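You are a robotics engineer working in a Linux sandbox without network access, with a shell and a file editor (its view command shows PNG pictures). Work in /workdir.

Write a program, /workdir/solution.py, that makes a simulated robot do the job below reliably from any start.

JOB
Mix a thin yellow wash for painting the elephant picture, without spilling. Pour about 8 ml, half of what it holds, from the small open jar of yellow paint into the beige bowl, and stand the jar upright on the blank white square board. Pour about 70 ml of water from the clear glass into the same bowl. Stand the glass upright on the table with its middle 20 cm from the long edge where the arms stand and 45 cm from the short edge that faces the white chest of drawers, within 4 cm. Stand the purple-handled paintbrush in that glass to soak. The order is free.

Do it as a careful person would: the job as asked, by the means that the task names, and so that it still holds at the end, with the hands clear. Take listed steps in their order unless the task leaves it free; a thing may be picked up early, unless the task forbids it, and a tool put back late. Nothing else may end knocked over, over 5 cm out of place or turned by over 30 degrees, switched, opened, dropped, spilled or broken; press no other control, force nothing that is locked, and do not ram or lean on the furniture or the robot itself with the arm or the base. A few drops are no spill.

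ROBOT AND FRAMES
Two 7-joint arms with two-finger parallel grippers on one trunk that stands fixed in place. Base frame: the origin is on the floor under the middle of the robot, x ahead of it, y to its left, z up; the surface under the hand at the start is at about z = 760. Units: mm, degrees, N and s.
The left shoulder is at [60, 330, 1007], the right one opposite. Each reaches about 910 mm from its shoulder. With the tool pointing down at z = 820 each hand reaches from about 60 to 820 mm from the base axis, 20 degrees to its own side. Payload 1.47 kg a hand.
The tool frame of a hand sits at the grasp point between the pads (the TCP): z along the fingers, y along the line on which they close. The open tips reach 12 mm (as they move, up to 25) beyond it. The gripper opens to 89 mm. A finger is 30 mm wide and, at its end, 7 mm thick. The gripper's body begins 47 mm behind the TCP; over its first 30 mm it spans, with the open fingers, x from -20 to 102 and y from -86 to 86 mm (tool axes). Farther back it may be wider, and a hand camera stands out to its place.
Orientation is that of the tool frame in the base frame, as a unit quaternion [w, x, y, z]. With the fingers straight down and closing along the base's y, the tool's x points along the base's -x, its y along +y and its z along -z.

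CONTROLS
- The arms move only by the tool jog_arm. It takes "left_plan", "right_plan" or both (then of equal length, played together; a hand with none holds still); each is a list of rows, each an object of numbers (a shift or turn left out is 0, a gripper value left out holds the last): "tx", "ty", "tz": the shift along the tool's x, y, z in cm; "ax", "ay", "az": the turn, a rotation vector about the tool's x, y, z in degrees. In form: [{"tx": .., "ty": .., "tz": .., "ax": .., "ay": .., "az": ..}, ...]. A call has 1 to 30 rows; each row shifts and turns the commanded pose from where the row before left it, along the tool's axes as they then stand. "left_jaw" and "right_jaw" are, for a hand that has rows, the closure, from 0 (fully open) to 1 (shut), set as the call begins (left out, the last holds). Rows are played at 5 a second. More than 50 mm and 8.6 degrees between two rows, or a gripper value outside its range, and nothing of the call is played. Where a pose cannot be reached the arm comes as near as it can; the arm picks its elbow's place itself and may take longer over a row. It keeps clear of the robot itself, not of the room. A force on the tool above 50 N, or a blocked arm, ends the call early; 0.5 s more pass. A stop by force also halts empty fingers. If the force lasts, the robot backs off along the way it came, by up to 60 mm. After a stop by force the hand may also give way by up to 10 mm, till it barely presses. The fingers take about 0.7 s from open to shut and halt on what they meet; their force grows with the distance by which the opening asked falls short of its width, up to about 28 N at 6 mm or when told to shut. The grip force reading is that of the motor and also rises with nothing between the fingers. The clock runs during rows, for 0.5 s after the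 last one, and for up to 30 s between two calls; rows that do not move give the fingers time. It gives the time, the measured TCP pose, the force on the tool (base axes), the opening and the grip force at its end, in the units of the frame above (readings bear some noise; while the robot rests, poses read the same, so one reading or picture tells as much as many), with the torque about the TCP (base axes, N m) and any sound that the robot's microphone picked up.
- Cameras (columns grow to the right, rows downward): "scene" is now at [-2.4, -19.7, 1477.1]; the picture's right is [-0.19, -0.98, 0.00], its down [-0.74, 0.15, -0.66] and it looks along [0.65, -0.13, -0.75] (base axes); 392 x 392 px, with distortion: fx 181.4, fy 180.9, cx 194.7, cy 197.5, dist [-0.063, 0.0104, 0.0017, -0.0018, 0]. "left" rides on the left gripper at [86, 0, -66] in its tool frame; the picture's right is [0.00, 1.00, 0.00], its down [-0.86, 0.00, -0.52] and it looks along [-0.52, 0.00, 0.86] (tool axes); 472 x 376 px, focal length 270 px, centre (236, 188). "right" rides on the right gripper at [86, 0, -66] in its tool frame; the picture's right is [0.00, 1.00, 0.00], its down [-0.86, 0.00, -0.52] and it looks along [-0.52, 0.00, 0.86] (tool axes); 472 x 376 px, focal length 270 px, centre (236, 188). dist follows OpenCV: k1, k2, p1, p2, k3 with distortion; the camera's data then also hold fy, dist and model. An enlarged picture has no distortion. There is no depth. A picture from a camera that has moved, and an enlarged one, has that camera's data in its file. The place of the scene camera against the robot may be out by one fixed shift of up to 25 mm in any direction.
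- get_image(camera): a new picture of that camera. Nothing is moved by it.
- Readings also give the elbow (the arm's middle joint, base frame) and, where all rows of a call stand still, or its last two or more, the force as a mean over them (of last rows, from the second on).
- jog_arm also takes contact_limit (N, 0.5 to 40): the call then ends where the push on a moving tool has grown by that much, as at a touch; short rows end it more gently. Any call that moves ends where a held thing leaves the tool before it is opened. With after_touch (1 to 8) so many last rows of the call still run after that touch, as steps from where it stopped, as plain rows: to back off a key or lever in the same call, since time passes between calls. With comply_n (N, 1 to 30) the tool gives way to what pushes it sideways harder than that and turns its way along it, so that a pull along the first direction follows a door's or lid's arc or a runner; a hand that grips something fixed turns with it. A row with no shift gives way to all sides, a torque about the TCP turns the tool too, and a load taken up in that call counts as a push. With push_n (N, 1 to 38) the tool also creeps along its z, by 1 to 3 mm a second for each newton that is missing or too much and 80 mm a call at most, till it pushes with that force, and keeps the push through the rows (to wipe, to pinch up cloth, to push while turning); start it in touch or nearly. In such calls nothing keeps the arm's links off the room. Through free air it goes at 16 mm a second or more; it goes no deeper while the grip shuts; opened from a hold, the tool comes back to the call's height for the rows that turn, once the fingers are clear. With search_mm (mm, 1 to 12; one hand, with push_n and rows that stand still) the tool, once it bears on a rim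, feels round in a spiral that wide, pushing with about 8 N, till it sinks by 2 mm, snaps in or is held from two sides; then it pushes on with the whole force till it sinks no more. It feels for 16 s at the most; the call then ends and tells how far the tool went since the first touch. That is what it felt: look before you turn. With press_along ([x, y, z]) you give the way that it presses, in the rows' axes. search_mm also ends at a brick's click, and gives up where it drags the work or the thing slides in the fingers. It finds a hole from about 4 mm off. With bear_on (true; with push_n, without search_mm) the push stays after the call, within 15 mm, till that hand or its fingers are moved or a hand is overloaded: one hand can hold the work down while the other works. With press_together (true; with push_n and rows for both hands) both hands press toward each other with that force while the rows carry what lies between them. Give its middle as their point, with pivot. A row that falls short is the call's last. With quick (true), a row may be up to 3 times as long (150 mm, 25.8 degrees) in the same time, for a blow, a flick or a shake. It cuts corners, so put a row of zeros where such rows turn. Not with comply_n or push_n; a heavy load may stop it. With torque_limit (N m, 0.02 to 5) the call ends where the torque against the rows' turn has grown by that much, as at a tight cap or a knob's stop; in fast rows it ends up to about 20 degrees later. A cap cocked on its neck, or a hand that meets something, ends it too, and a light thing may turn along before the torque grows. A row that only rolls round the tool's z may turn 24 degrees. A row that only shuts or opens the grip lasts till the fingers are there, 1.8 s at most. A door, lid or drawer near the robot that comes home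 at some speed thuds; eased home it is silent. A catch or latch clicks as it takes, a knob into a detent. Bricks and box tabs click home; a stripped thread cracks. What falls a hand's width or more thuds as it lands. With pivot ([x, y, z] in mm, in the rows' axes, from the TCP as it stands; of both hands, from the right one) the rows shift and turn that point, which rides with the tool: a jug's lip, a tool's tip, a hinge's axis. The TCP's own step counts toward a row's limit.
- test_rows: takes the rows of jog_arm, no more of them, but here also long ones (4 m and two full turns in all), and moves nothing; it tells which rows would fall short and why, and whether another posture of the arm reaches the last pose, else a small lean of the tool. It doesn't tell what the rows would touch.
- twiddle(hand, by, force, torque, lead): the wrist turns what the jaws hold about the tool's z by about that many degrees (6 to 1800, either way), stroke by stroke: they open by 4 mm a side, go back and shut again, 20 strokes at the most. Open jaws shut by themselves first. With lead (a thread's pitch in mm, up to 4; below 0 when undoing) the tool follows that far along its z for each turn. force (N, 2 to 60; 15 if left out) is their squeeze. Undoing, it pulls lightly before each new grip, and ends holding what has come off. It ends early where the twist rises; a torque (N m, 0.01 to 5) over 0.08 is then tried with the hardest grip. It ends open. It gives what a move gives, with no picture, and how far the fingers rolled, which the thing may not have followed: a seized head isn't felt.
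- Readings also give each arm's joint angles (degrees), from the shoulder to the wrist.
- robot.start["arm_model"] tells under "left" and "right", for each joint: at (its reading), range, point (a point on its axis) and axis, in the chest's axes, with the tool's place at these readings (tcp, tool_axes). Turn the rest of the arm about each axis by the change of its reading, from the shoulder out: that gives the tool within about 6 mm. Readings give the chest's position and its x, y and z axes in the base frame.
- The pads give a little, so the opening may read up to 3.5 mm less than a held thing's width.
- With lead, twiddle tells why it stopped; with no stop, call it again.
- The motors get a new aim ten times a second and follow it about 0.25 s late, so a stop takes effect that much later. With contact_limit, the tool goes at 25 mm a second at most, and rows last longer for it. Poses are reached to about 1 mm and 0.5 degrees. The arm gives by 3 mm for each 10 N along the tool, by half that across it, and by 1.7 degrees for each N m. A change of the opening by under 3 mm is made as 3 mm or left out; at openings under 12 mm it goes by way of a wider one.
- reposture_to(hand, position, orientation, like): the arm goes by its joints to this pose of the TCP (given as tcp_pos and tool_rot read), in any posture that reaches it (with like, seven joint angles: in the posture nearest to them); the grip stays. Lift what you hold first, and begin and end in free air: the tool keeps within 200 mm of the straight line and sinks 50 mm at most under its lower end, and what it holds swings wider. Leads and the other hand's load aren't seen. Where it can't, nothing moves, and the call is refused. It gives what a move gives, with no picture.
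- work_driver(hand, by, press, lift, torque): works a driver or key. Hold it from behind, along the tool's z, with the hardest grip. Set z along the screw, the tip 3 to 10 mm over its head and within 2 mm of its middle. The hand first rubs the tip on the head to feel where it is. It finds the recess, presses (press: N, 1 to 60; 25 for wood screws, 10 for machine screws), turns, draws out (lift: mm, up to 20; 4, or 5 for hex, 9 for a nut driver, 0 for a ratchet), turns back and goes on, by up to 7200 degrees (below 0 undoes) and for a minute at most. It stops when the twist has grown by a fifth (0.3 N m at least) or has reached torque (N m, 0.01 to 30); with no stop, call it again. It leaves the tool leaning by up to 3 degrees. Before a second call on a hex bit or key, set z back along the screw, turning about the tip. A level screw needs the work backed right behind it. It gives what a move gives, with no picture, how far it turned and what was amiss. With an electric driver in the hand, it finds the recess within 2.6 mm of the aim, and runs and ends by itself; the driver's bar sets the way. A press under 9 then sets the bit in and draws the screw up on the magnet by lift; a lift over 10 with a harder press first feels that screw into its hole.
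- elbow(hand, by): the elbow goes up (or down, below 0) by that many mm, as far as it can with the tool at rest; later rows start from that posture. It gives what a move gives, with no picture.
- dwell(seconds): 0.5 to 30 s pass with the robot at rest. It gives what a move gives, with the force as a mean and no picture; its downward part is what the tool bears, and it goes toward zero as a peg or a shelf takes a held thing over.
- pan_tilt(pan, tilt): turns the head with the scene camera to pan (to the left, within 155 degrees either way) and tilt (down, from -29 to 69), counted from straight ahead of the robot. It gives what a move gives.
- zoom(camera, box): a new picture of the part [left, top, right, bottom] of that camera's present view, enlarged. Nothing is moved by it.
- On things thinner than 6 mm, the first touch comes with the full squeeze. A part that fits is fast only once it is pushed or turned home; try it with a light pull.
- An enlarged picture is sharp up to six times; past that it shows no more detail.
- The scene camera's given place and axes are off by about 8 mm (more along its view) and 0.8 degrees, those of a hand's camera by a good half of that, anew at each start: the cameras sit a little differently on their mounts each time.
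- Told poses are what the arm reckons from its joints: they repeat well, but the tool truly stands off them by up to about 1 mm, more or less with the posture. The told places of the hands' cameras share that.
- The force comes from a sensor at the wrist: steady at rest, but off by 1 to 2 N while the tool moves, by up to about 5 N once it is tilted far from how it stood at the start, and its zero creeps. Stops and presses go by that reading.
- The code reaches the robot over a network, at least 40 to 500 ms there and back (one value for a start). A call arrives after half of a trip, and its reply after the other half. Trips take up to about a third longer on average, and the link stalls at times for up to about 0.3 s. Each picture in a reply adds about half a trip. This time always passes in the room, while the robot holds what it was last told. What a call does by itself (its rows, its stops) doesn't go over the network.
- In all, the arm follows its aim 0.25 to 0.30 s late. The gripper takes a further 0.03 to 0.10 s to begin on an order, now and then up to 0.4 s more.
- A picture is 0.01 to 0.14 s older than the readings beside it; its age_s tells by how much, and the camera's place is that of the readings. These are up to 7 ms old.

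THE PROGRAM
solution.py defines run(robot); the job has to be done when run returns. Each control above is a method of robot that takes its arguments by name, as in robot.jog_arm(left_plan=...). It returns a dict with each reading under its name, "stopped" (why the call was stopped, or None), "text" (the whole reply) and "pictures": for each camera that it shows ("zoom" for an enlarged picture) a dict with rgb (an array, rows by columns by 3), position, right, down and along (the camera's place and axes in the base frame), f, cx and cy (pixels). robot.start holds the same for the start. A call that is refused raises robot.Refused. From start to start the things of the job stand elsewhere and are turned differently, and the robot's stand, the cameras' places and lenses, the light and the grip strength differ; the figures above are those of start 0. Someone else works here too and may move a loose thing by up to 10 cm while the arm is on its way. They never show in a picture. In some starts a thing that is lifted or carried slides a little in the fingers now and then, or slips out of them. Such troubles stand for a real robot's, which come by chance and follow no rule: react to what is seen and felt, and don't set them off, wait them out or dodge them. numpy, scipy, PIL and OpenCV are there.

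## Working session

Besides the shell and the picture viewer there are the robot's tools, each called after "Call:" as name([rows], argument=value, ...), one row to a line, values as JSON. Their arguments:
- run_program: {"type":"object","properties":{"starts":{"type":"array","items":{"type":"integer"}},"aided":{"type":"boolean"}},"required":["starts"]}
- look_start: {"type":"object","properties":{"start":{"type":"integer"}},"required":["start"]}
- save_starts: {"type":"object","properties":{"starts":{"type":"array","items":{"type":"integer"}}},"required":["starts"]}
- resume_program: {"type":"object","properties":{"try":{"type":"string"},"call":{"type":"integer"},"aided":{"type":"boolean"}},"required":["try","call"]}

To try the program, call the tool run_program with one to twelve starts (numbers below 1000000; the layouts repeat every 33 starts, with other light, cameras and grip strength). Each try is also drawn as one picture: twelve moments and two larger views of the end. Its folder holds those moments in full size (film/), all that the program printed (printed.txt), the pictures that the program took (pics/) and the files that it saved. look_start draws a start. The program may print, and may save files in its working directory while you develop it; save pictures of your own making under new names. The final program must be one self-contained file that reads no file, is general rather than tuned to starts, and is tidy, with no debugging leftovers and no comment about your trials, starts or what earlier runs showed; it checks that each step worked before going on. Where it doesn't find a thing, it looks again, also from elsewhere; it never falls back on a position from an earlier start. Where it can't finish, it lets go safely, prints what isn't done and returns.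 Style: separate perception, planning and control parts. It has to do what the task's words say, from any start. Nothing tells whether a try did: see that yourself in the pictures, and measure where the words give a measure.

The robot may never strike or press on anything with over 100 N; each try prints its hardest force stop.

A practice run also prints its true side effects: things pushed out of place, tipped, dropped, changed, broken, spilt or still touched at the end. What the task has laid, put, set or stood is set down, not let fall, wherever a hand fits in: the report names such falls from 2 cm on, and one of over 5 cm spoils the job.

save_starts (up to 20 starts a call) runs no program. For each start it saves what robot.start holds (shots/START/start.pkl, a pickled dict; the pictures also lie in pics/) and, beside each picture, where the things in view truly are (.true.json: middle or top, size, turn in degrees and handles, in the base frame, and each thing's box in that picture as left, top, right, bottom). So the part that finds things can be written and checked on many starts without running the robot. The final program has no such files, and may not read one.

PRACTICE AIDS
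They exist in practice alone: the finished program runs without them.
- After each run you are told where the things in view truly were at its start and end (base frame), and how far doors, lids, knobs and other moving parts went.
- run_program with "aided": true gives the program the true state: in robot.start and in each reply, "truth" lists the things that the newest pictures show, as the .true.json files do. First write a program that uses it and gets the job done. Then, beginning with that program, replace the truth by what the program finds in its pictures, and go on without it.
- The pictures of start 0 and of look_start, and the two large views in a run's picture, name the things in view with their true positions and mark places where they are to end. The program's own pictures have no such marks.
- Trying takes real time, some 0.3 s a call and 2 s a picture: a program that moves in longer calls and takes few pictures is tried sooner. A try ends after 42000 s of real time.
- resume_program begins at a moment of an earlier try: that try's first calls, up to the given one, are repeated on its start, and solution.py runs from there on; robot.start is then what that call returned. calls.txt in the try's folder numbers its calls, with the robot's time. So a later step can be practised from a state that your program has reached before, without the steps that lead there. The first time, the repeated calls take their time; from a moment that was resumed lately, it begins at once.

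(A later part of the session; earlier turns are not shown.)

```bash
cd /workdir; cat dev/src/c_find.py dev/src/d_fit.py
```

```text
# ----------------------------------------------------------------------------------------
# Perception: the things on the table
# ----------------------------------------------------------------------------------------

BOWL_RADIUS, BOWL_HEIGHT = 59.0, 41.0
BOARD_SIDE, BOARD_HEIGHT = 152.0, 5.0
JAR_RADIUS, JAR_HEIGHT = 16.0, 38.0
GLASS_RADIUS, GLASS_HEIGHT = 34.5, 85.0
BRUSH_LENGTH, HANDLE_LENGTH = 189.0, 150.0


class TopView:
    """A level square of the room, onto which pictures are laid."""

    def __init__(self, centre, reach, step):
        offsets = np.arange(-reach, reach + step / 2.0, step)
        x, y = np.meshgrid(offsets, offsets, indexing="ij")
        self.points = np.dstack([x, y, np.zeros_like(x)]) + centre
        self.step = step

    def colours(self, pictures):
        return [picture.at(picture.colour, self.points) for picture in pictures]

    @staticmethod
    def mean(layers):
        layers = np.array(layers, np.float32)
        count = np.isfinite(layers).sum(axis=0)
        return np.where(count > 0, np.nansum(layers, axis=0) / np.maximum(count, 1), np.nan).astype(np.float32)

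    def edges(self, colours):
        """Edge directions as doubled-angle vectors, of length one for a clear edge."""
        layers = []
        for colour in colours:
            weighted = cv2.GaussianBlur(colour * np.float32([1.0, 3.0, 1.5]), (5, 5), 0.8)
            gx, gy = np.gradient(weighted, axis=(0, 1))
            xx, yy, xy = (np.sum(a * b, axis=2) for a, b in ((gx, gx), (gy, gy), (gx, gy)))
            layers.append(np.dstack([xx - yy, 2.0 * xy]) / (xx + yy + 0.02 ** 2)[..., None])
        return np.nan_to_num(self.mean(layers))

    def trace(self, layers, outline, weights):
        """For each place, the weighted mean of the layers along an outline around it."""
        cells = np.round(outline[:, :2] / self.step).astype(int)
        half = np.abs(cells).max()
        kernel = np.zeros((2 * half + 1, 2 * half + 1, weights.shape[1]), np.float32)
        np.add.at(kernel, tuple((cells + half).T), weights / len(cells))
        return sum(cv2.filter2D(layers[..., i], -1, kernel[..., i], borderType=cv2.BORDER_CONSTANT)
                   for i in range(weights.shape[1]))

    def match(self, edges, outline, normals):
        """For each place, the share of an outline around it that lies on edges of its direction."""
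        angles = 2.0 * np.arctan2(normals[:, 1], normals[:, 0])
        return self.trace(edges, outline, np.column_stack([np.cos(angles), np.sin(angles)]))

    def share(self, mask, radius):
        """For each place, the share of a disc around it that lies in the mask."""
        size = 2 * int(radius / self.step) + 1
        disc = cv2.getStructuringElement(cv2.MORPH_ELLIPSE, (size, size)).astype(np.float32)
        return cv2.filter2D(mask.astype(np.float32), -1, disc / disc.sum(), borderType=cv2.BORDER_CONSTANT)

    def peaks(self, scores, least, count=1):
        """The best places, best first."""
        tops = (scores >= ndimage.maximum_filter(scores, 15)) & (scores >= least)
        places = []
        for place in self.points[tops][np.argsort(-scores[tops])]:
            if len(places) < count and all(apart(place, other) > 30.0 for other in places):
                places.append(place)
        return places

    def rings(self, colours, radius):
        outline = circle(np.zeros(3), UP, radius, 360)
        return self.match(self.edges(colours), outline, outline)


def is_wood(colour):
    return (colour[..., 1] > 0.115) & (colour[..., 1] < 0.3) & (colour[..., 2] > 0.2) & (colour[..., 2] < 0.6)


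def is_yellow(colour):
    return (colour[..., 2] > 0.65) & (colour[..., 1] > -0.1) & (colour[..., 1] < 0.42 * colour[..., 2])


def is_brown(colour):
    return (colour[..., 1] > 0.35) & (colour[..., 2] > 0.6)


def is_purple(colour):
    return (colour[..., 1] > 0.12) & (colour[..., 1] - 2.0 * colour[..., 2] > 0.3) & (colour[..., 2] < 0.0)


def raised_points(pictures):
    """Points that stand above the table, and their colours, from pictures taken a short way apart."""
    def texture(picture):
        light = picture.light + picture.yellowness / 2.0
        detail = cv2.GaussianBlur(light, (3, 3), 0.7) - cv2.blur(np.nan_to_num(light, nan=4.0), (9, 9))
        return np.where(np.isfinite(light), np.tanh(detail / 0.15), np.nan).astype(np.float32)

    first, others = pictures[0], pictures[1:]
    reference, textures = texture(first), [texture(picture) for picture in others]
    rows, columns = reference.shape
    corners = np.float32([[0, 0], [columns, 0], [columns, rows], [0, rows]])
    heights = np.arange(-21.0, 190.0, 3.0)
    costs = []
    for height in heights:
        plane = first.on_plane(corners, (TABLE + height) * UP)
        squares = np.zeros_like(reference)
        for picture, image in zip(others, textures):
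            warp = cv2.getPerspectiveTransform(corners, np.float32(picture.project(plane)))
            squares += (reference - cv2.warpPerspective(
                image, warp, (columns, rows), flags=cv2.INTER_LINEAR | cv2.WARP_INVERSE_MAP, borderValue=math.nan)) ** 2
        costs.append(cv2.blur(np.nan_to_num(squares, nan=2.0), (5, 5)))
    costs = np.array(costs)
    best, lowest = heights[costs.argmin(axis=0)], costs.min(axis=0)
    rival = np.where(np.abs(heights[:, None, None] - best) > 20.0, costs, np.inf).min(axis=0)
    contrast = cv2.blur(np.nan_to_num(reference) ** 2, (5, 5))
    sure = (lowest < 0.4 * rival - 0.002) & (lowest < 0.5 * contrast) & (np.abs(reference) > 0.08)
    level = sure & (np.abs(best) < 15.0)
    best -= np.median(best[level]) if level.sum() > 200 else 0.0
    sure &= (best >= 12.0) & (costs[np.abs(heights) < 15.0].max(axis=0) < 1.9)
    points = first.on_plane(np.argwhere(sure)[:, ::-1], (TABLE + best[sure])[:, None] * UP)
    crowded = cKDTree(points).query_ball_point(points, 9.0, return_length=True) >= 12
    return points[crowded], first.colour[sure][crowded]


def fit_edge(along, across):
    """Slope and offset of the straight line that most of these samples lie on, or None."""
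    if len(along) < 40:
        return None
    slopes = np.radians(np.arange(-12.0, 12.1, 0.5))
    offsets = across - slopes[:, None] * along
    votes = (np.abs(offsets[:, :, None] - offsets[:, None, ::4]) < 4.0).sum(axis=1)
    slope, seed = np.unravel_index(votes.argmax(), votes.shape)
    near = np.abs(offsets[slope] - offsets[slope, 4 * seed]) < 4.0
    return np.polyfit(along[near], across[near], 1) if near.sum() >= 40 else None


def find_table_corner(pictures, centre):
    """The corner of the near long edge and the right short edge; x points across the table, y along it."""
    view = TopView(at_height(centre, TABLE), 600.0, 3.0)
    colour = view.mean(view.colours(pictures))
    labels, count = ndimage.label(ndimage.binary_opening(is_wood(colour), iterations=2))
    if not count:
        return None
    wood = labels == np.argmax(np.bincount(labels.ravel())[1:]) + 1
    lines = []
    for axis in (0, 1):
        mask, seen, points = (np.swapaxes(a, 0, axis) for a in (wood, np.isfinite(colour[..., 0]), view.points))
        first, lanes = mask.argmax(axis=0), np.arange(mask.shape[1])
        border = points[first, lanes][(first > 4) & seen[first - 4, lanes]]
        lines.append(fit_edge(border[:, 1 - axis], border[:, axis] - view.step / 2.0))
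    if lines[0] is None or lines[1] is None or abs(lines[0][0] + lines[1][0]) > 0.06:
        return None
    corner = np.linalg.solve([[1.0, -lines[0][0]], [-lines[1][0], 1.0]], [lines[0][1], lines[1][1]])
    return tilted(at_height(corner, TABLE), -math.degrees(math.atan(lines[0][0])))


def find_bowl(pictures, centre, reach):
    """The middle of the bowl's rim: a ring of its size with a warm colour inside."""
    view = TopView(at_height(centre, TABLE + BOWL_HEIGHT), reach + BOWL_RADIUS, 1.5)
    colours = view.colours(pictures)
    colour = view.mean(colours)
    beige = (colour[..., 2] > 0.06) & (colour[..., 1] < 0.45 * colour[..., 2] + 0.01)
    found = view.peaks(view.rings(colours, BOWL_RADIUS) * (view.share(beige, BOWL_RADIUS) > 0.25), 0.3)
    return found[0] if found else None


def find_board(pictures, centre, reach):
    """The middle of the blank board's top: a square of its size that is plain white inside."""
    view = TopView(at_height(centre, TABLE + BOARD_HEIGHT), reach + BOARD_SIDE, 2.5)
    colours = view.colours(pictures)
    colour, edges = view.mean(colours), view.edges(colours)
    marked = (np.abs(colour[..., 1]) > 0.09) | (np.abs(colour[..., 2]) > 0.16)
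    side = np.column_stack([np.full(60, 0.5), np.linspace(-0.5, 0.5, 60), np.zeros(60)]) * BOARD_SIDE
    scores = []
    for yaw in np.arange(0.0, 90.0, 2.0):
        turns = [tilted(np.zeros(3), yaw + quarter) for quarter in (0, 90, 180, 270)]
        scores.append(view.match(edges, np.vstack([apply(turn, side) for turn in turns]),
                                 np.repeat([turn[:3, 0] for turn in turns], len(side), axis=0)))
    found = view.peaks(np.max(scores, axis=0) * (view.share(marked, 0.42 * BOARD_SIDE) < 0.12), 0.4)
    return found[0] if found else None


def find_jar(points, colours):
    """The middle of the jar's mouth: a small yellow cluster at its height."""
    yellow = points[is_yellow(colours) & (np.abs(points[:, 2] - TABLE - JAR_HEIGHT + 4.0) < 11.0)]
    if not len(yellow):
        return None
    tree = cKDTree(yellow[:, :2])
    inner, outer = (tree.query_ball_point(yellow[:, :2], radius, return_length=True) for radius in (28.0, 60.0))
    scores = inner - 4 * (outer - inner)
    if scores.max() < 15:
        return None
    cluster = yellow[tree.query_ball_point(yellow[scores.argmax(), :2], 28.0)]
    return at_height(np.percentile(cluster, [5, 95], axis=0).mean(axis=0), TABLE + JAR_HEIGHT)



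def find_glasses(pictures, centre, reach):
    """Places where the glass's rim may be, best first: thin dark rings of its size, cooler in colour inside."""
    view = TopView(at_height(centre, TABLE + GLASS_HEIGHT), reach + GLASS_RADIUS, 1.5)
    outline, weights = circle(np.zeros(3), UP, 1.0, 200), np.ones((200, 1))
    scores = []
    for colour in view.colours(pictures):
        light, redness = np.nan_to_num(colour[..., 0]), np.nan_to_num(colour[..., 1:2])
        lines = np.minimum(cv2.morphologyEx(light, cv2.MORPH_BLACKHAT, np.ones((5, 5))) / 0.12, light > 0)[..., None]
        rim, inner, outer = (view.trace(lines, (GLASS_RADIUS + shift) * outline, weights) for shift in (0, -5, 5))
        coolness = view.trace(redness, 50.0 * outline, weights) - view.trace(redness, 15.0 * outline, weights)
        score = ndimage.maximum_filter(rim - (inner + outer) / 2.0, 5) + np.clip(5.0 * coolness, 0.0, 0.15)
        scores.append(np.where(light > 0, score, np.nan))
    return view.peaks(np.nan_to_num(view.mean(scores)), 0.3, 4)


def find_handle(pictures, plane, reach, least_seen=0.6):
    """The ends of the brush's purple handle on this plane, the thick end last."""
    points = np.vstack([picture.on_plane(np.argwhere(is_purple(picture.colour))[:, ::-1], plane[:3, 3], plane[:3, 2])
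                        for picture in pictures])
    flat = apply(np.linalg.inv(plane), points)[:, :2]
    flat = flat[np.linalg.norm(flat, axis=1) < reach + HANDLE_LENGTH / 2.0]
    cells = 2.0 * np.unique(np.round(flat / 2.0), axis=0)
    if len(cells) < 50:
        return None
    lines = []
    for yaw in np.arange(0.0, 180.0, 1.0):
        across = np.sort(cells @ heading(yaw)[:2])
        counts = np.searchsorted(across, across + 5.0) - np.arange(len(across))
        lines.append((counts.max(), yaw, across[counts.argmax()] + 2.5))
    _, yaw, offset = max(lines)
    flat = flat[np.abs(flat @ heading(yaw)[:2] - offset) < 6.0]
    along = flat @ heading(yaw + 90.0)[:2]
    marks = np.unique(np.round(along))
    first = marks[np.argmax(np.searchsorted(marks, marks + HANDLE_LENGTH + 12.0) - np.arange(len(marks)))]
    flat = flat[(along > first - 1.0) & (along < first + HANDLE_LENGTH + 13.0)]
    middle = flat.mean(axis=0)
    direction = np.linalg.svd(flat - middle, full_matrices=False)[2][0]
    along = (flat - middle) @ direction
    ends = np.array(sorted((along.min(), along.max()), key=abs, reverse=True))
    if len(np.unique(np.round(along / 5.0))) * 5.0 < least_seen * HANDLE_LENGTH:
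        return None
    return apply(plane, np.column_stack([middle + ends[:, None] * direction, np.zeros(2)]))

# ----------------------------------------------------------------------------------------
# Perception: close measurements of the glass, the jar, the paint and the brush
# ----------------------------------------------------------------------------------------

GLASS_DEPTH, GLASS_MOUTH_RADIUS, GLASS_TAPER = 76.0, 33.9, 0.062
JAR_MOUTH_RADIUS = 9.25
BOWL_FLOOR, PAINT_POOL_DEPTH = 8.0, 4.0


def glass_inner_radius(depth):
    return GLASS_MOUTH_RADIUS - GLASS_TAPER * depth


def trace_dark_ring(picture, ring, reach):
    """Where a thin dark line runs near this ring: pixels, directions across the line, and which were found."""
    pixels = picture.project(ring)
    across = unit(np.roll(pixels, -1, axis=0) - np.roll(pixels, 1, axis=0))[:, ::-1] * (1.0, -1.0)
    grain = picture.grain(ring.mean(axis=0))
    offsets = np.linspace(-reach, reach, 61) / grain
    width = max(2.0, 1.6 / grain)
    smooth = cv2.GaussianBlur(picture.light, (5, 5), 0.8)
    before, on, after = (sample(smooth, pixels[:, None] + (offsets + shift)[:, None] * across[:, None])
                         for shift in (-width, 0.0, width))
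    depth = np.nan_to_num(np.minimum(before, after) - on) * np.exp(-0.5 * (offsets * grain / reach) ** 2)
    best = depth.argmax(axis=1)
    found = (depth.max(axis=1) > 0.025) & (best > 0) & (best < len(offsets) - 1)
    return pixels + offsets[best, None] * across, across, found


def fit_rim(picture, guess, leeway):
    """Shifts a frame at the middle of the glass's rim onto the picture; also gives the share of the rim seen."""
    ring = circle(guess[:3, 3], guess[:3, 2], GLASS_RADIUS, 120)
    grain = picture.grain(guess[:3, 3])

    def distances(shift, pixels, across, found):
        return np.sum((picture.project(ring + shift) - pixels) * across, axis=1)[found] * grain

    shift = np.zeros(3)
    for reach in (6.0, 4.0, 2.0, 1.5):
        trace = trace_dark_ring(picture, ring + shift, reach)
        shift = least_squares(lambda trial: np.r_[distances(trial, *trace) * 4.0 / reach, trial / leeway],
                              shift, loss="cauchy").x
    return moved(guess, shift), float(np.sum(np.abs(distances(shift, *trace)) < 0.6) / len(ring))


def fit_water(picture, rim):
    """The middle of the water's bluish surface below this rim, and how clear its edge is."""
    warmth = cv2.GaussianBlur(picture.redness + 0.5 * picture.yellowness + 0.15 * picture.light, (5, 5), 0.8)
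    flat = circle(np.zeros(3), UP, 1.0, 60)
    middle = rim[:3, 3] - 40.0 * rim[:3, 2]
    for step, across, down in ((1.0, 12, 22), (0.25, 5, 8)):
        middles = middle + step * np.mgrid[-across:across + 1, -across:across + 1, -down:down + 1].reshape(3, -1).T
        radii = glass_inner_radius(np.linalg.norm(middles - rim[:3, 3], axis=1))[:, None, None]
        inside, outside = (picture.at(warmth, middles[:, None] + (radii + shift) * flat) for shift in (-0.8, 0.8))
        scores = np.nan_to_num(np.clip(outside - inside, -0.12, 0.12)).mean(axis=1) / 0.12
        middle = middles[scores.argmax()]
    return middle, float(scores.max())


def measure_glass(picture, guess, leeway, least_seen):
    """From a picture taken above it: a frame at the glass's rim and the water's level below it, or None."""
    glass = guess
    for _ in range(2):
        rim, seen = fit_rim(picture, glass, leeway)
        water, clearness = fit_water(picture, rim)
        glass = frame_along(rim[:3, 3], rim[:3, 3] - water, guess[:3, 1])
    if seen < least_seen or clearness < 0.45:
        return None
    return glass, float(np.linalg.norm(glass[:3, 3] - water))


def patches(mask, least):
    """The pixels of each connected patch of a mask, with its holes filled."""
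    labels, _ = ndimage.label(ndimage.binary_fill_holes(mask))
    sizes = np.bincount(labels.ravel())
    return [np.argwhere(labels == label)[:, ::-1] for label in np.flatnonzero(sizes >= least) if label]


def measure_jar(picture, guess, reach):
    """The middle of the jar's mouth, a brown disc in a yellow ring; its size tells how far away it is."""
    mouths = []
    for pixels in patches(ndimage.binary_opening(is_brown(picture.colour)), 20):
        middle = pixels.mean(axis=0)
        ray = unit(picture.rays(middle))
        spread = picture.on_plane(pixels, picture.eye + ray, ray)
        wide, narrow = 2.0 * np.linalg.svd(spread - spread.mean(axis=0), compute_uv=False)[:2] / math.sqrt(len(pixels))
        mouth = picture.eye + ray * JAR_MOUTH_RADIUS / wide
        ring = picture.at(picture.colour, circle(mouth, ray, JAR_MOUTH_RADIUS + 1.8))
        off = mouth - guess
        if (narrow > 0.7 * wide and is_yellow(ring).mean() > 0.35 and np.linalg.norm(np.cross(off, ray)) < reach
                and abs(off @ ray) < 15.0 + 0.15 * np.linalg.norm(guess - picture.eye)):
            mouths.append(mouth)
    return min(mouths, key=lambda mouth: np.linalg.norm(mouth - guess), default=None)


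def measure_paint(picture, bowl):
    """The paint in the bowl, from the area of its pool."""
    view = TopView(at_height(bowl, TABLE + BOWL_FLOOR), 0.8 * BOWL_RADIUS, 0.4)
    inside = np.linalg.norm(view.points[..., :2] - bowl[:2], axis=-1) < 0.8 * BOWL_RADIUS
    pools = patches(is_yellow(view.colours([picture])[0]) & inside, 20)
    return sum(map(len, pools)) * view.step ** 2 * PAINT_POOL_DEPTH / 1000.0
```

```bash
cd /workdir; cat dev/src/e_kin.py dev/src/f_plan.py
```

```text
# ----------------------------------------------------------------------------------------
# Planning: the arms and the room
# ----------------------------------------------------------------------------------------

class Kinematics:
    """One arm's joints, worked out for many postures at once."""

    TURN_WEIGHT = 300.0

    def __init__(self, model, chest):
        self.zero = np.array(model["at"], float)
        self.low, self.high = np.array(model["range"], float).T
        self.points = apply(chest, model["point"])
        self.axes = unit(model["axis"]) @ chest[:3, :3].T
        self.tool = chest @ pose(model["tcp"], np.array(model["tool_axes"]).T)
        self.skews = np.array([np.cross(np.eye(3), axis) for axis in self.axes])
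        self.shoulder = self.points[0]

    def forward(self, joints):
        """Tool poses, and a point on and the axis of each joint."""
        angles = np.radians(joints - self.zero)[..., None, None]
        turns = np.eye(3) + np.sin(angles) * self.skews + (1 - np.cos(angles)) * (self.skews @ self.skews)
        chain = np.tile(np.eye(4), (len(joints), 1, 1))
        points, axes = np.empty((2, len(joints), 7, 3))
        for i, point in enumerate(self.points):
            points[:, i] = chain[:, :3, :3] @ point + chain[:, :3, 3]
            axes[:, i] = chain[:, :3, :3] @ self.axes[i]
            chain[:, :3, :3] = chain[:, :3, :3] @ turns[:, i]
            chain[:, :3, 3] = points[:, i] - chain[:, :3, :3] @ point
        return chain @ self.tool, points, axes

    def bones(self, joints):
        """Points along the arm, from the shoulder to the hand, for postures in an array of any shape."""
        tools, points, _ = self.forward(joints.reshape(-1, 7))
        shoulder, elbow, wrist = points[:, 0], points[:, 3], points[:, 5]
        hand = apply(tools, [(0.0, 0.0, -240.0), (0.0, 0.0, -150.0), (30.0, 0.0, -60.0)])
        arm = np.concatenate([np.linspace(shoulder, elbow, 3, endpoint=False), np.linspace(elbow, wrist, 5)])
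        return np.hstack([np.swapaxes(arm, 0, 1), hand]).reshape(joints.shape[:-1] + (-1, 3))

    def step(self, joints, goals, free=np.ones(7)):
        """Joints after the smallest change toward the goals, and how far off they were before."""
        tools, points, axes = self.forward(joints)
        turn = np.radians(rotation_vector(goals[:, :3, :3] @ np.swapaxes(tools[:, :3, :3], 1, 2)))
        error = np.hstack([goals[:, :3, 3] - tools[:, :3, 3], turn * self.TURN_WEIGHT])
        columns = np.dstack([np.cross(axes, tools[:, None, :3, 3] - points), axes * self.TURN_WEIGHT])
        columns *= free[:, None]
        normal = np.swapaxes(columns, 1, 2) @ columns + 25.0 * np.eye(6)
        change = np.degrees(columns @ np.linalg.solve(normal, error[..., None]))[..., 0]
        change /= np.maximum(1.0, np.abs(change).max(axis=1, keepdims=True) / 15.0)
        return np.clip(joints + change, self.low + 1.0, self.high - 1.0), np.linalg.norm(error, axis=1)

    def postures(self, goals, swings=(0.0,)):
        """Distinct elbow-up postures that reach the goals, and the index of the goal of each."""
        seeds = [[0.0, 20.0, swing, 100.0, twist, 55.0, -twist] for swing in swings for twist in (0, -90, 90)]
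        index = np.repeat(np.arange(len(goals)), len(seeds))
        joints = np.tile(seeds, (len(goals), 1))
        reach = goals[index, :3, 3] - 200.0 * goals[index, :3, 2] - self.shoulder
        joints[:, 0] = np.degrees(np.arctan2(reach[:, 1], reach[:, 0])) * np.sign(self.axes[0, 2])
        for _ in range(35):
            joints, error = self.step(joints, goals[index], free=np.array([1, 1, 0, 1, 1, 1, 1.0]))
        good = error < 0.5
        _, first = np.unique(np.column_stack([index, np.round(joints / 5.0)])[good], axis=0, return_index=True)
        return joints[good][first], index[good][first]

    def strain(self, joints):
        """Zero for an easy posture, about one at a joint limit or a singular posture."""
        room = np.minimum(joints - self.low, self.high - joints).min(axis=1)
        swing = np.abs(np.sin(np.radians(joints[:, 1])) * np.sin(np.radians(joints[:, 2])))
        return (np.maximum(0.0, 1.0 - (room - 3.0) / 22.0) ** 2
                + np.maximum(0.0, 1.0 - (joints[:, 3] - 30.0) / 20.0) ** 2
                + 0.5 * np.maximum(0.0, 1.0 - np.abs(joints[:, 5]) / 30.0) ** 2
                + 0.3 * swing ** 2)

    def follow(self, joints, routes):
        """Plays straight legs through the routes' poses; gives the postures on the way and a cost."""
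        start = self.forward(joints)[0]
        track, worst, travel = [joints], self.strain(joints), np.zeros(len(joints))
        for goal in np.swapaxes(routes, 0, 1):
            length, angle = gap(start, goal)
            count = int(max(length.max() / 25.0, angle.max() / 5.0)) + 1
            for goals in between(start, goal, np.arange(1, count + 1) / count):
                for _ in range(3):
                    joints, error = self.step(joints, goals)
                stride = np.abs(joints - track[-1]).max(axis=1)
                haste = np.maximum(0.0, stride / 12.0 - 1.0)
                worst = np.maximum(worst, np.where(error > 5.0, np.inf, self.strain(joints) + haste))
                travel += stride
                track.append(joints)
            start = goal
        return np.swapaxes(track, 0, 1), 3.0 * worst + travel / 500.0


def box_points(xs, ys, zs, spacing):
    """Points on the faces of a box."""
    lines = [np.linspace(low, high, math.ceil(abs(high - low) / spacing) + 1) for low, high in (xs, ys, zs)]
    points = np.stack(np.meshgrid(*lines, indexing="ij"), axis=-1)
    faces = np.ones(points.shape[:3], bool)
    faces[1:-1, 1:-1, 1:-1] = False
    return points[faces]


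@lru_cache
def gripper_points(opening):
    """The outside of the gripper, its camera and its wrist, in the tool's frame."""
    pad, tip = opening / 2.0, fingertip(opening)
    knuckle = max(pad + 42.0, 60.0)
    finger = np.vstack([box_points((-15.0, 16.0), (pad, pad + 8.0), (tip - 15.0, tip), 11.0),
                        box_points((-15.0, 16.0), (pad, pad + 20.0), (tip - 45.0, tip - 30.0), 16.0)])
    return np.vstack([finger, finger * (1.0, -1.0, 1.0),
                      box_points((-20.0, 20.0), (-knuckle, knuckle), (-77.0, -47.0), 21.0),
                      box_points((40.0, 102.0), (-45.0, 45.0), (-95.0, -47.0), 24.0),
                      box_points((-38.0, 38.0), (-60.0, 60.0), (-150.0, -95.0), 28.0),
                      box_points((-45.0, 45.0), (-45.0, 45.0), (-280.0, -175.0), 35.0)])


class Relief:
    """The heights of all that stands on the table, grown by a margin."""

    STEP, ORIGIN, CELLS = 4.0, np.array([0.0, -1000.0]), np.array([350, 500])

    def __init__(self, points, margin):
        heights = np.zeros(self.CELLS, np.float32)
        np.maximum.at(heights, self.cells(points), points[:, 2])
        offsets = self.STEP * np.arange(-(margin // self.STEP), margin // self.STEP + 1)
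        squares = margin ** 2 - offsets ** 2 - offsets[:, None] ** 2
        grown = ndimage.grey_dilation(heights, footprint=squares >= 0, structure=np.sqrt(np.abs(squares)))
        self.heights = np.maximum(grown, TABLE + 2.0)

    def cells(self, points):
        cells = np.clip(np.rint((points[..., :2] - self.ORIGIN) / self.STEP), 0, self.CELLS - 1).astype(int)
        return cells[..., 0], cells[..., 1]

    def shortfall(self, tools, shape):
        """How far each of these poses has to rise for a shape, given in its frame, to be clear."""
        points = apply(np.array(tools), shape)
        return np.maximum(0.0, (self.heights[self.cells(points)] - points[..., 2]).max(axis=-1))


class Room:
    """What is known of the table: the places of the job's things, and raised points for all else."""

    RADII = {"jar": JAR_RADIUS, "glass": GLASS_RADIUS + 2.0, "bowl": BOWL_RADIUS + 2.0}

    def __init__(self):
        self.clutter = np.empty((0, 3))
        self.places = {}
        self.glass_goal = None
        self.water_level = None

    def set_clutter(self, points):
        for name, radius in self.RADII.items():
            if name in self.places:
                offsets = points - self.places[name]
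                points = points[(np.linalg.norm(offsets[:, :2], axis=1) > radius + 15.0) | (offsets[:, 2] > 15.0)]
        self.clutter = points

    def points(self, without):
        discs = [circle(self.places[name], UP, ring, 100) for name, radius in self.RADII.items()
                 if name in self.places and name not in without for ring in np.arange(radius, 0.0, -4.0)]
        return np.vstack([self.clutter, *discs])

# ----------------------------------------------------------------------------------------
# Planning: grasps, pours and routes
# ----------------------------------------------------------------------------------------

TRANSIT = TABLE + 240.0
STAND_OFF = 120.0
BRUSH_OPENING, BRUSH_LEAN = 22.0, 32.0
TRUNK = np.linspace((0.0, 0.0, 900.0), (0.0, 0.0, 1500.0), 7)


@dataclass(frozen=True)
class Vessel:
    """A thing to pour from. Its frame sits in the middle of its mouth, with z along it."""

    name: str
    radius: float
    lip: float
    height: float
    opening: float
    widths: tuple
    safe_tilt: float
    last_tilt: float

    def grip(self, pitch):
        """The tool's pose in this frame for the deepest grasp that clears both the table and the palm."""
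        sine, cosine = math.sin(math.radians(pitch)), math.cos(math.radians(pitch))
        short = min(11.0, self.radius / 2.0)
        depth = min(self.height - 7.0 - fingertip(2.0 * self.radius) * sine - 15.0 * cosine,
                    (40.0 - (self.radius - short) * cosine) / sine)
        return hand_pose((-short, 0.0, -depth), 0.0, pitch)

    def held_shape(self, hold):
        """The gripper with this vessel in it, in the tool's frame."""
        rings = [circle((0.0, 0.0, -self.height), UP, share * self.radius, 12) for share in (0.5, 1.0)]
        return np.vstack([gripper_points(2.0 * self.radius), apply(np.linalg.inv(hold), np.vstack(rings))])


JAR = Vessel("jar", JAR_RADIUS, 12.0, JAR_HEIGHT, 50.0, (20.0, 36.0), 45.0, 130.0)
GLASS = Vessel("glass", GLASS_RADIUS + 1.0, GLASS_RADIUS, GLASS_HEIGHT, FULL_OPENING, (60.0, 76.0), 30.0, 75.0)


def water_at_level(level):
    """The water in the upright glass when its surface is this far below the rim."""
    depths = np.linspace(level, GLASS_DEPTH, 50)
    return float(np.mean(math.pi * glass_inner_radius(depths) ** 2) * (GLASS_DEPTH - level) / 1000.0)


def water_at_tilt(tilt):
    """The most water that the glass holds at this tilt."""
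    depths = (np.arange(100) + 0.5) * GLASS_DEPTH / 100.0
    radii = glass_inner_radius(depths)
    angles = np.arccos(np.clip((GLASS_MOUTH_RADIUS - depths / math.tan(math.radians(tilt))) / radii, -1.0, 1.0))
    return float(np.mean(radii ** 2 * (angles - np.sin(angles) * np.cos(angles))) * GLASS_DEPTH / 1000.0)


def tilt_that_leaves(water):
    return brentq(lambda tilt: water_at_tilt(tilt) - np.clip(water, 15.0, 200.0), 5.0, 85.0)


def viewpoint(target, yaw, elevation, distance):
    """The tool's pose at which its camera looks along yaw and down by elevation at the target."""
    axes = hand_pose(np.zeros(3), yaw, elevation - 31.1)[:3, :3]
    eye = target - distance * tilted(np.zeros(3), yaw, elevation)[:3, 0]
    return pose(eye - axes @ NOMINAL_MOUNT[:3, 3], axes)


def raised_to(tool, z):
    return moved(tool, max(0.0, z - tool[2, 3]) * UP)


class Pour:
    """The tool's poses while a vessel tips about its lip over the bowl, as low as the room allows."""

    PAST_MIDDLE = 5.0

    def __init__(self, vessel, hold, bowl, yaw, relief):
        self.yaw = yaw
        self.lip = at_height(bowl, TABLE + BOWL_HEIGHT) + self.PAST_MIDDLE * heading(yaw)
        self.lip_to_tool = pose((-vessel.lip, 0.0, 0.0)) @ hold
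        self.tilts = np.arange(0.0, vessel.last_tilt + 1.0, 5.0)
        wall = np.radians(np.maximum(85.0 - self.tilts, 0.0))
        overhang = np.minimum(vessel.height * np.cos(wall), BOWL_RADIUS + self.PAST_MIDDLE + 4.0)
        self.heights = np.maximum(overhang * np.tan(wall), 10.0) + np.interp(self.tilts, (0.0, 40.0), (16.0, 6.0))
        lift = relief.shortfall(self.poses(self.tilts), gripper_points(2.0 * vessel.radius))
        self.heights += ndimage.uniform_filter1d(ndimage.maximum_filter1d(lift, 3), 3)
        self.approach = moved(self.poses([0.0])[0], 10.0 * UP - STAND_OFF * heading(yaw))

    def poses(self, tilts):
        return [tilted(self.lip + np.interp(tilt, self.tilts, self.heights) * UP, self.yaw, tilt) @ self.lip_to_tool
                for tilt in tilts]

    def sweep(self, first, last):
        return self.poses(np.linspace(first, last, math.ceil(abs(last - first) / 5.0) + 1))


@dataclass
class Leg:
    """One stage of a plan: the carry that leads to it and the tool's poses in it."""

    carry: list
    poses: list
    yaw: float
    cost: float


@dataclass
class Plan:
    """The stages chosen so far; hold is the tool's pose in the frame of the thing that it holds."""

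    tool: np.ndarray
    hold: np.ndarray
    track: np.ndarray
    cost: float = 0.0
    legs: tuple = ()


class Planner:
    """Chooses one arm's grasps and routes, stage by stage, so that the later stages stay within reach."""

    def __init__(self, kinematics, room, other_bones, without=()):
        self.kinematics = kinematics
        self.others = cKDTree(np.vstack([np.reshape(other_bones, (-1, 3)), TRUNK]))
        self.tight, self.near, self.wide = (Relief(room.points(without), margin) for margin in (4.0, 12.0, 24.0))

    def crowding(self, tracks):
        """A cost for postures near the other arm or the trunk, or with the wrist low over things or the elbow far back."""
        bones = self.kinematics.bones(tracks)[..., 2:, :]
        distance = self.others.query(bones, distance_upper_bound=240.0)[0].min(axis=(1, 2))
        low = (self.wide.heights[self.wide.cells(bones[..., :-2, :])] - bones[..., :-2, 2]).max(axis=(1, 2))
        behind = np.maximum(0.0, -bones[..., 0].min(axis=(1, 2))) / 100.0
        return np.where((distance < 150.0) | (low > -35.0), np.inf, np.maximum(0.0, 4.0 - distance / 60.0) + behind)

    def nearness(self, tools, shape):
        """A cost for poses at which the shape comes near other things; infinite where it would touch."""
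        tight, near, wide = (relief.shortfall(tools, shape).max() for relief in (self.tight, self.near, self.wide))
        return math.inf if tight > 8.0 else tight + min(1.5, near / 10.0) + min(0.5, wide / 40.0)

    def carry(self, start, end, shape):
        """Up, across and down from one pose to another, no higher than what lies between requires."""
        level = max(start[2, 3], end[2, 3])
        length, angle = gap(start, end)
        path = between(raised_to(start, level), raised_to(end, level), np.linspace(0, 1, int(length / 15 + angle / 6) + 2))
        level += self.wide.shortfall(path, shape).max()
        return [raised_to(start, level), raised_to(end, level), end]

    def starts(self, tools, holds, costs):
        """Plans that begin at these poses, in each posture that reaches them."""
        if not len(tools):
            return []
        joints, index = self.kinematics.postures(np.array(tools), (-35.0, 0.0, 35.0))
        return [Plan(tools[i], holds[i], posture[None], costs[i]) for posture, i in zip(joints, index)]

    def search(self, plans, *stages):
        """The best plans that lead through all the stages, best first."""
        for stage, width in zip(stages, (80, 16, 10)):
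            options = [(plan, leg) for plan in plans for leg in stage(plan) if leg.cost < math.inf]
            if not options:
                return []
            tracks, costs = self.kinematics.follow(np.array([plan.track[-1] for plan, _ in options]),
                                                   np.array([leg.carry + leg.poses for _, leg in options]))
            costs += self.crowding(tracks[:, ::2]) + [plan.cost + leg.cost for plan, leg in options]
            plans = [Plan(leg.poses[-1], plan.hold, np.vstack([plan.track, track]), cost, plan.legs + (leg,))
                     for (plan, leg), track, cost in zip(options, tracks, costs) if cost < math.inf]
            plans = sorted(plans, key=lambda plan: plan.cost)[:width]
        return plans

    def posture_for(self, tools):
        """The first of these poses that is easily reached, with a posture for it; None if there is none."""
        plans = self.starts(tools, tools, 0.15 * np.arange(len(tools)))
        plans = self.search(plans, lambda plan: [Leg([], [plan.tool], 0.0, abs(plan.track[0, 4]) / 300.0)])
        return (plans[0].tool, plans[0].track[0]) if plans else None

    def yaws(self, place, spread, step):
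        return bearing(place - self.kinematics.shoulder) + np.arange(-spread, spread + 1.0, step)

    def grasp_vessel(self, vessel, frame, *later):
        """Plans whose first leg goes from above down to a grasp of the vessel at this frame."""
        def grasp(plan):
            yaw = bearing(plan.tool[:3, 2])
            upright = tilted(frame[:3, 3], yaw)
            tool = frame_along(frame[:3, 3], frame[:3, 2], upright[:3, 1]) @ plan.hold
            hover = moved(tool, (42.0 - plan.hold[2, 3]) * frame[:3, 2])
            lifted = moved(upright @ plan.hold, 35.0 * UP)
            cost = self.nearness([hover, tool, lifted], gripper_points(vessel.opening))
            yield Leg([hover], [tool, lifted], yaw, cost)

        options = [(yaw, pitch) for yaw in self.yaws(frame[:3, 3], 60.0, 10.0) for pitch in range(30, 56, 5)]
        tools = [hand_pose(at_height(frame[:3, 3], TRANSIT), yaw, pitch) for yaw, pitch in options]
        return self.search(self.starts(tools, [vessel.grip(pitch) for _, pitch in options],
                                       [(pitch - 30.0) / 25.0 for _, pitch in options]), grasp, *later)

    def pours(self, vessel, bowl, plan):
        shape = vessel.held_shape(plan.hold)
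        for yaw in self.yaws(bowl, 120.0, 20.0):
            if abs(wrap(yaw - bearing(plan.tool[:3, 2]))) < 165.0:
                pour = Pour(vessel, plan.hold, bowl, yaw, self.near)
                carry = self.carry(plan.tool, pour.approach, shape)
                poses = pour.poses(vessel.last_tilt * np.array([0.0, 0.5, 1.0, 0.5, 0.0])) + [pour.approach]
                blocked = self.near.shortfall([pour.approach], shape)[0] > 0.0
                yield Leg(carry, poses, yaw, math.inf if blocked else pour.heights[-4] / 60.0 + carry[0][2, 3] / 150.0 - 5.5)

    def set_downs(self, vessel, places, plan):
        """Ways to stand the vessel on one of these places; the first place is the best."""
        shape = vessel.held_shape(plan.hold)
        for yaw in bearing(plan.tool[:3, 2]) + np.arange(-160.0, 161.0, 20.0):
            for place in places:
                tool = tilted(place + vessel.height * UP, yaw) @ plan.hold
                above = moved(tool, 60.0 * UP)
                cost = self.nearness([tool, above], gripper_points(vessel.opening)) + self.nearness([moved(tool, 4.0 * UP)], shape)
                if cost < math.inf:
                    approach = moved(above, -STAND_OFF * heading(yaw))
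                    approach = moved(approach, self.wide.shortfall([approach], shape)[0] * UP)
                    yield Leg(self.carry(plan.tool, approach, shape), [above, tool, raised_to(tool, TRANSIT - 40.0), above],
                              yaw, cost + apart(place, places[0]) / 10.0)
                    break

    def grasp_brush(self, brush, distances, *later):
        """Plans whose first leg goes down over the brush's handle, at one of these distances from its tip."""
        def grasp(plan):
            tool = brush @ plan.hold
            hover = moved(tool, 45.0 * UP)
            yield Leg([hover], [tool, hover], 0.0, self.nearness([moved(tool, 5.0 * UP), hover], gripper_points(BRUSH_OPENING)))

        tools = [hand_pose(at_height(apply(brush, (0.0, 0.0, distance)), TABLE + fingertip(BRUSH_OPENING)),
                           bearing(brush[:3, 2]), 90.0) for distance in distances]
        return self.search(self.starts([raised_to(tool, TRANSIT) for tool in tools],
                                       [np.linalg.inv(brush) @ tool for tool in tools],
                                       0.3 * np.arange(len(tools))), grasp, *later)

    def insertions(self, glass, plan):
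        shape = np.vstack([gripper_points(6.0), apply(np.linalg.inv(plan.hold), np.outer(np.arange(0.0, BRUSH_LENGTH, 10.0), UP))])
        for yaw in np.arange(-180.0, 180.0, 20.0):
            poses = insertion_poses(glass, yaw, plan.hold)
            if gap(plan.tool, poses[0])[1] < 170.0:
                yield Leg(self.carry(plan.tool, poses[0], shape), poses[1:], yaw,
                          self.nearness(poses, gripper_points(BRUSH_OPENING)))

    def watch(self, target, yaw):
        """A pose and a posture from which to see the upright plane along yaw through the target, or None."""
        views = [(abs(turn) / 40.0 + abs(elevation - 35.0) / 25.0, viewpoint(target, yaw + side + turn, elevation, distance))
                 for side in (-90.0, 90.0) for turn in (-40.0, -20.0, 0.0, 20.0, 40.0)
                 for elevation in (35.0, 48.0) for distance in (330.0, 400.0)]
        views = [(cost, tool) for cost, tool in views if tool[2, 3] >= TRANSIT - 20.0]
        plans = self.search(self.starts([tool for _, tool in views], [None] * len(views), [cost for cost, _ in views]),
                            lambda plan: [Leg([], [plan.tool], 0.0, 0.0)])
        return (plans[0].tool, plans[0].track[0]) if plans else None


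def insertion_poses(glass, yaw, hold):
    """Tool poses with the brush's tip over the glass, in its mouth and at its floor, and for backing away."""
    tips = (glass + 45.0 * UP, glass + 8.0 * UP, glass - (GLASS_DEPTH - 3.0) * UP - 18.0 * heading(yaw))
    poses = [tilted(tip, yaw, BRUSH_LEAN) @ hold for tip in tips]
    return poses + [poses[-1] @ pose((0.0, 0.0, -70.0))]
```

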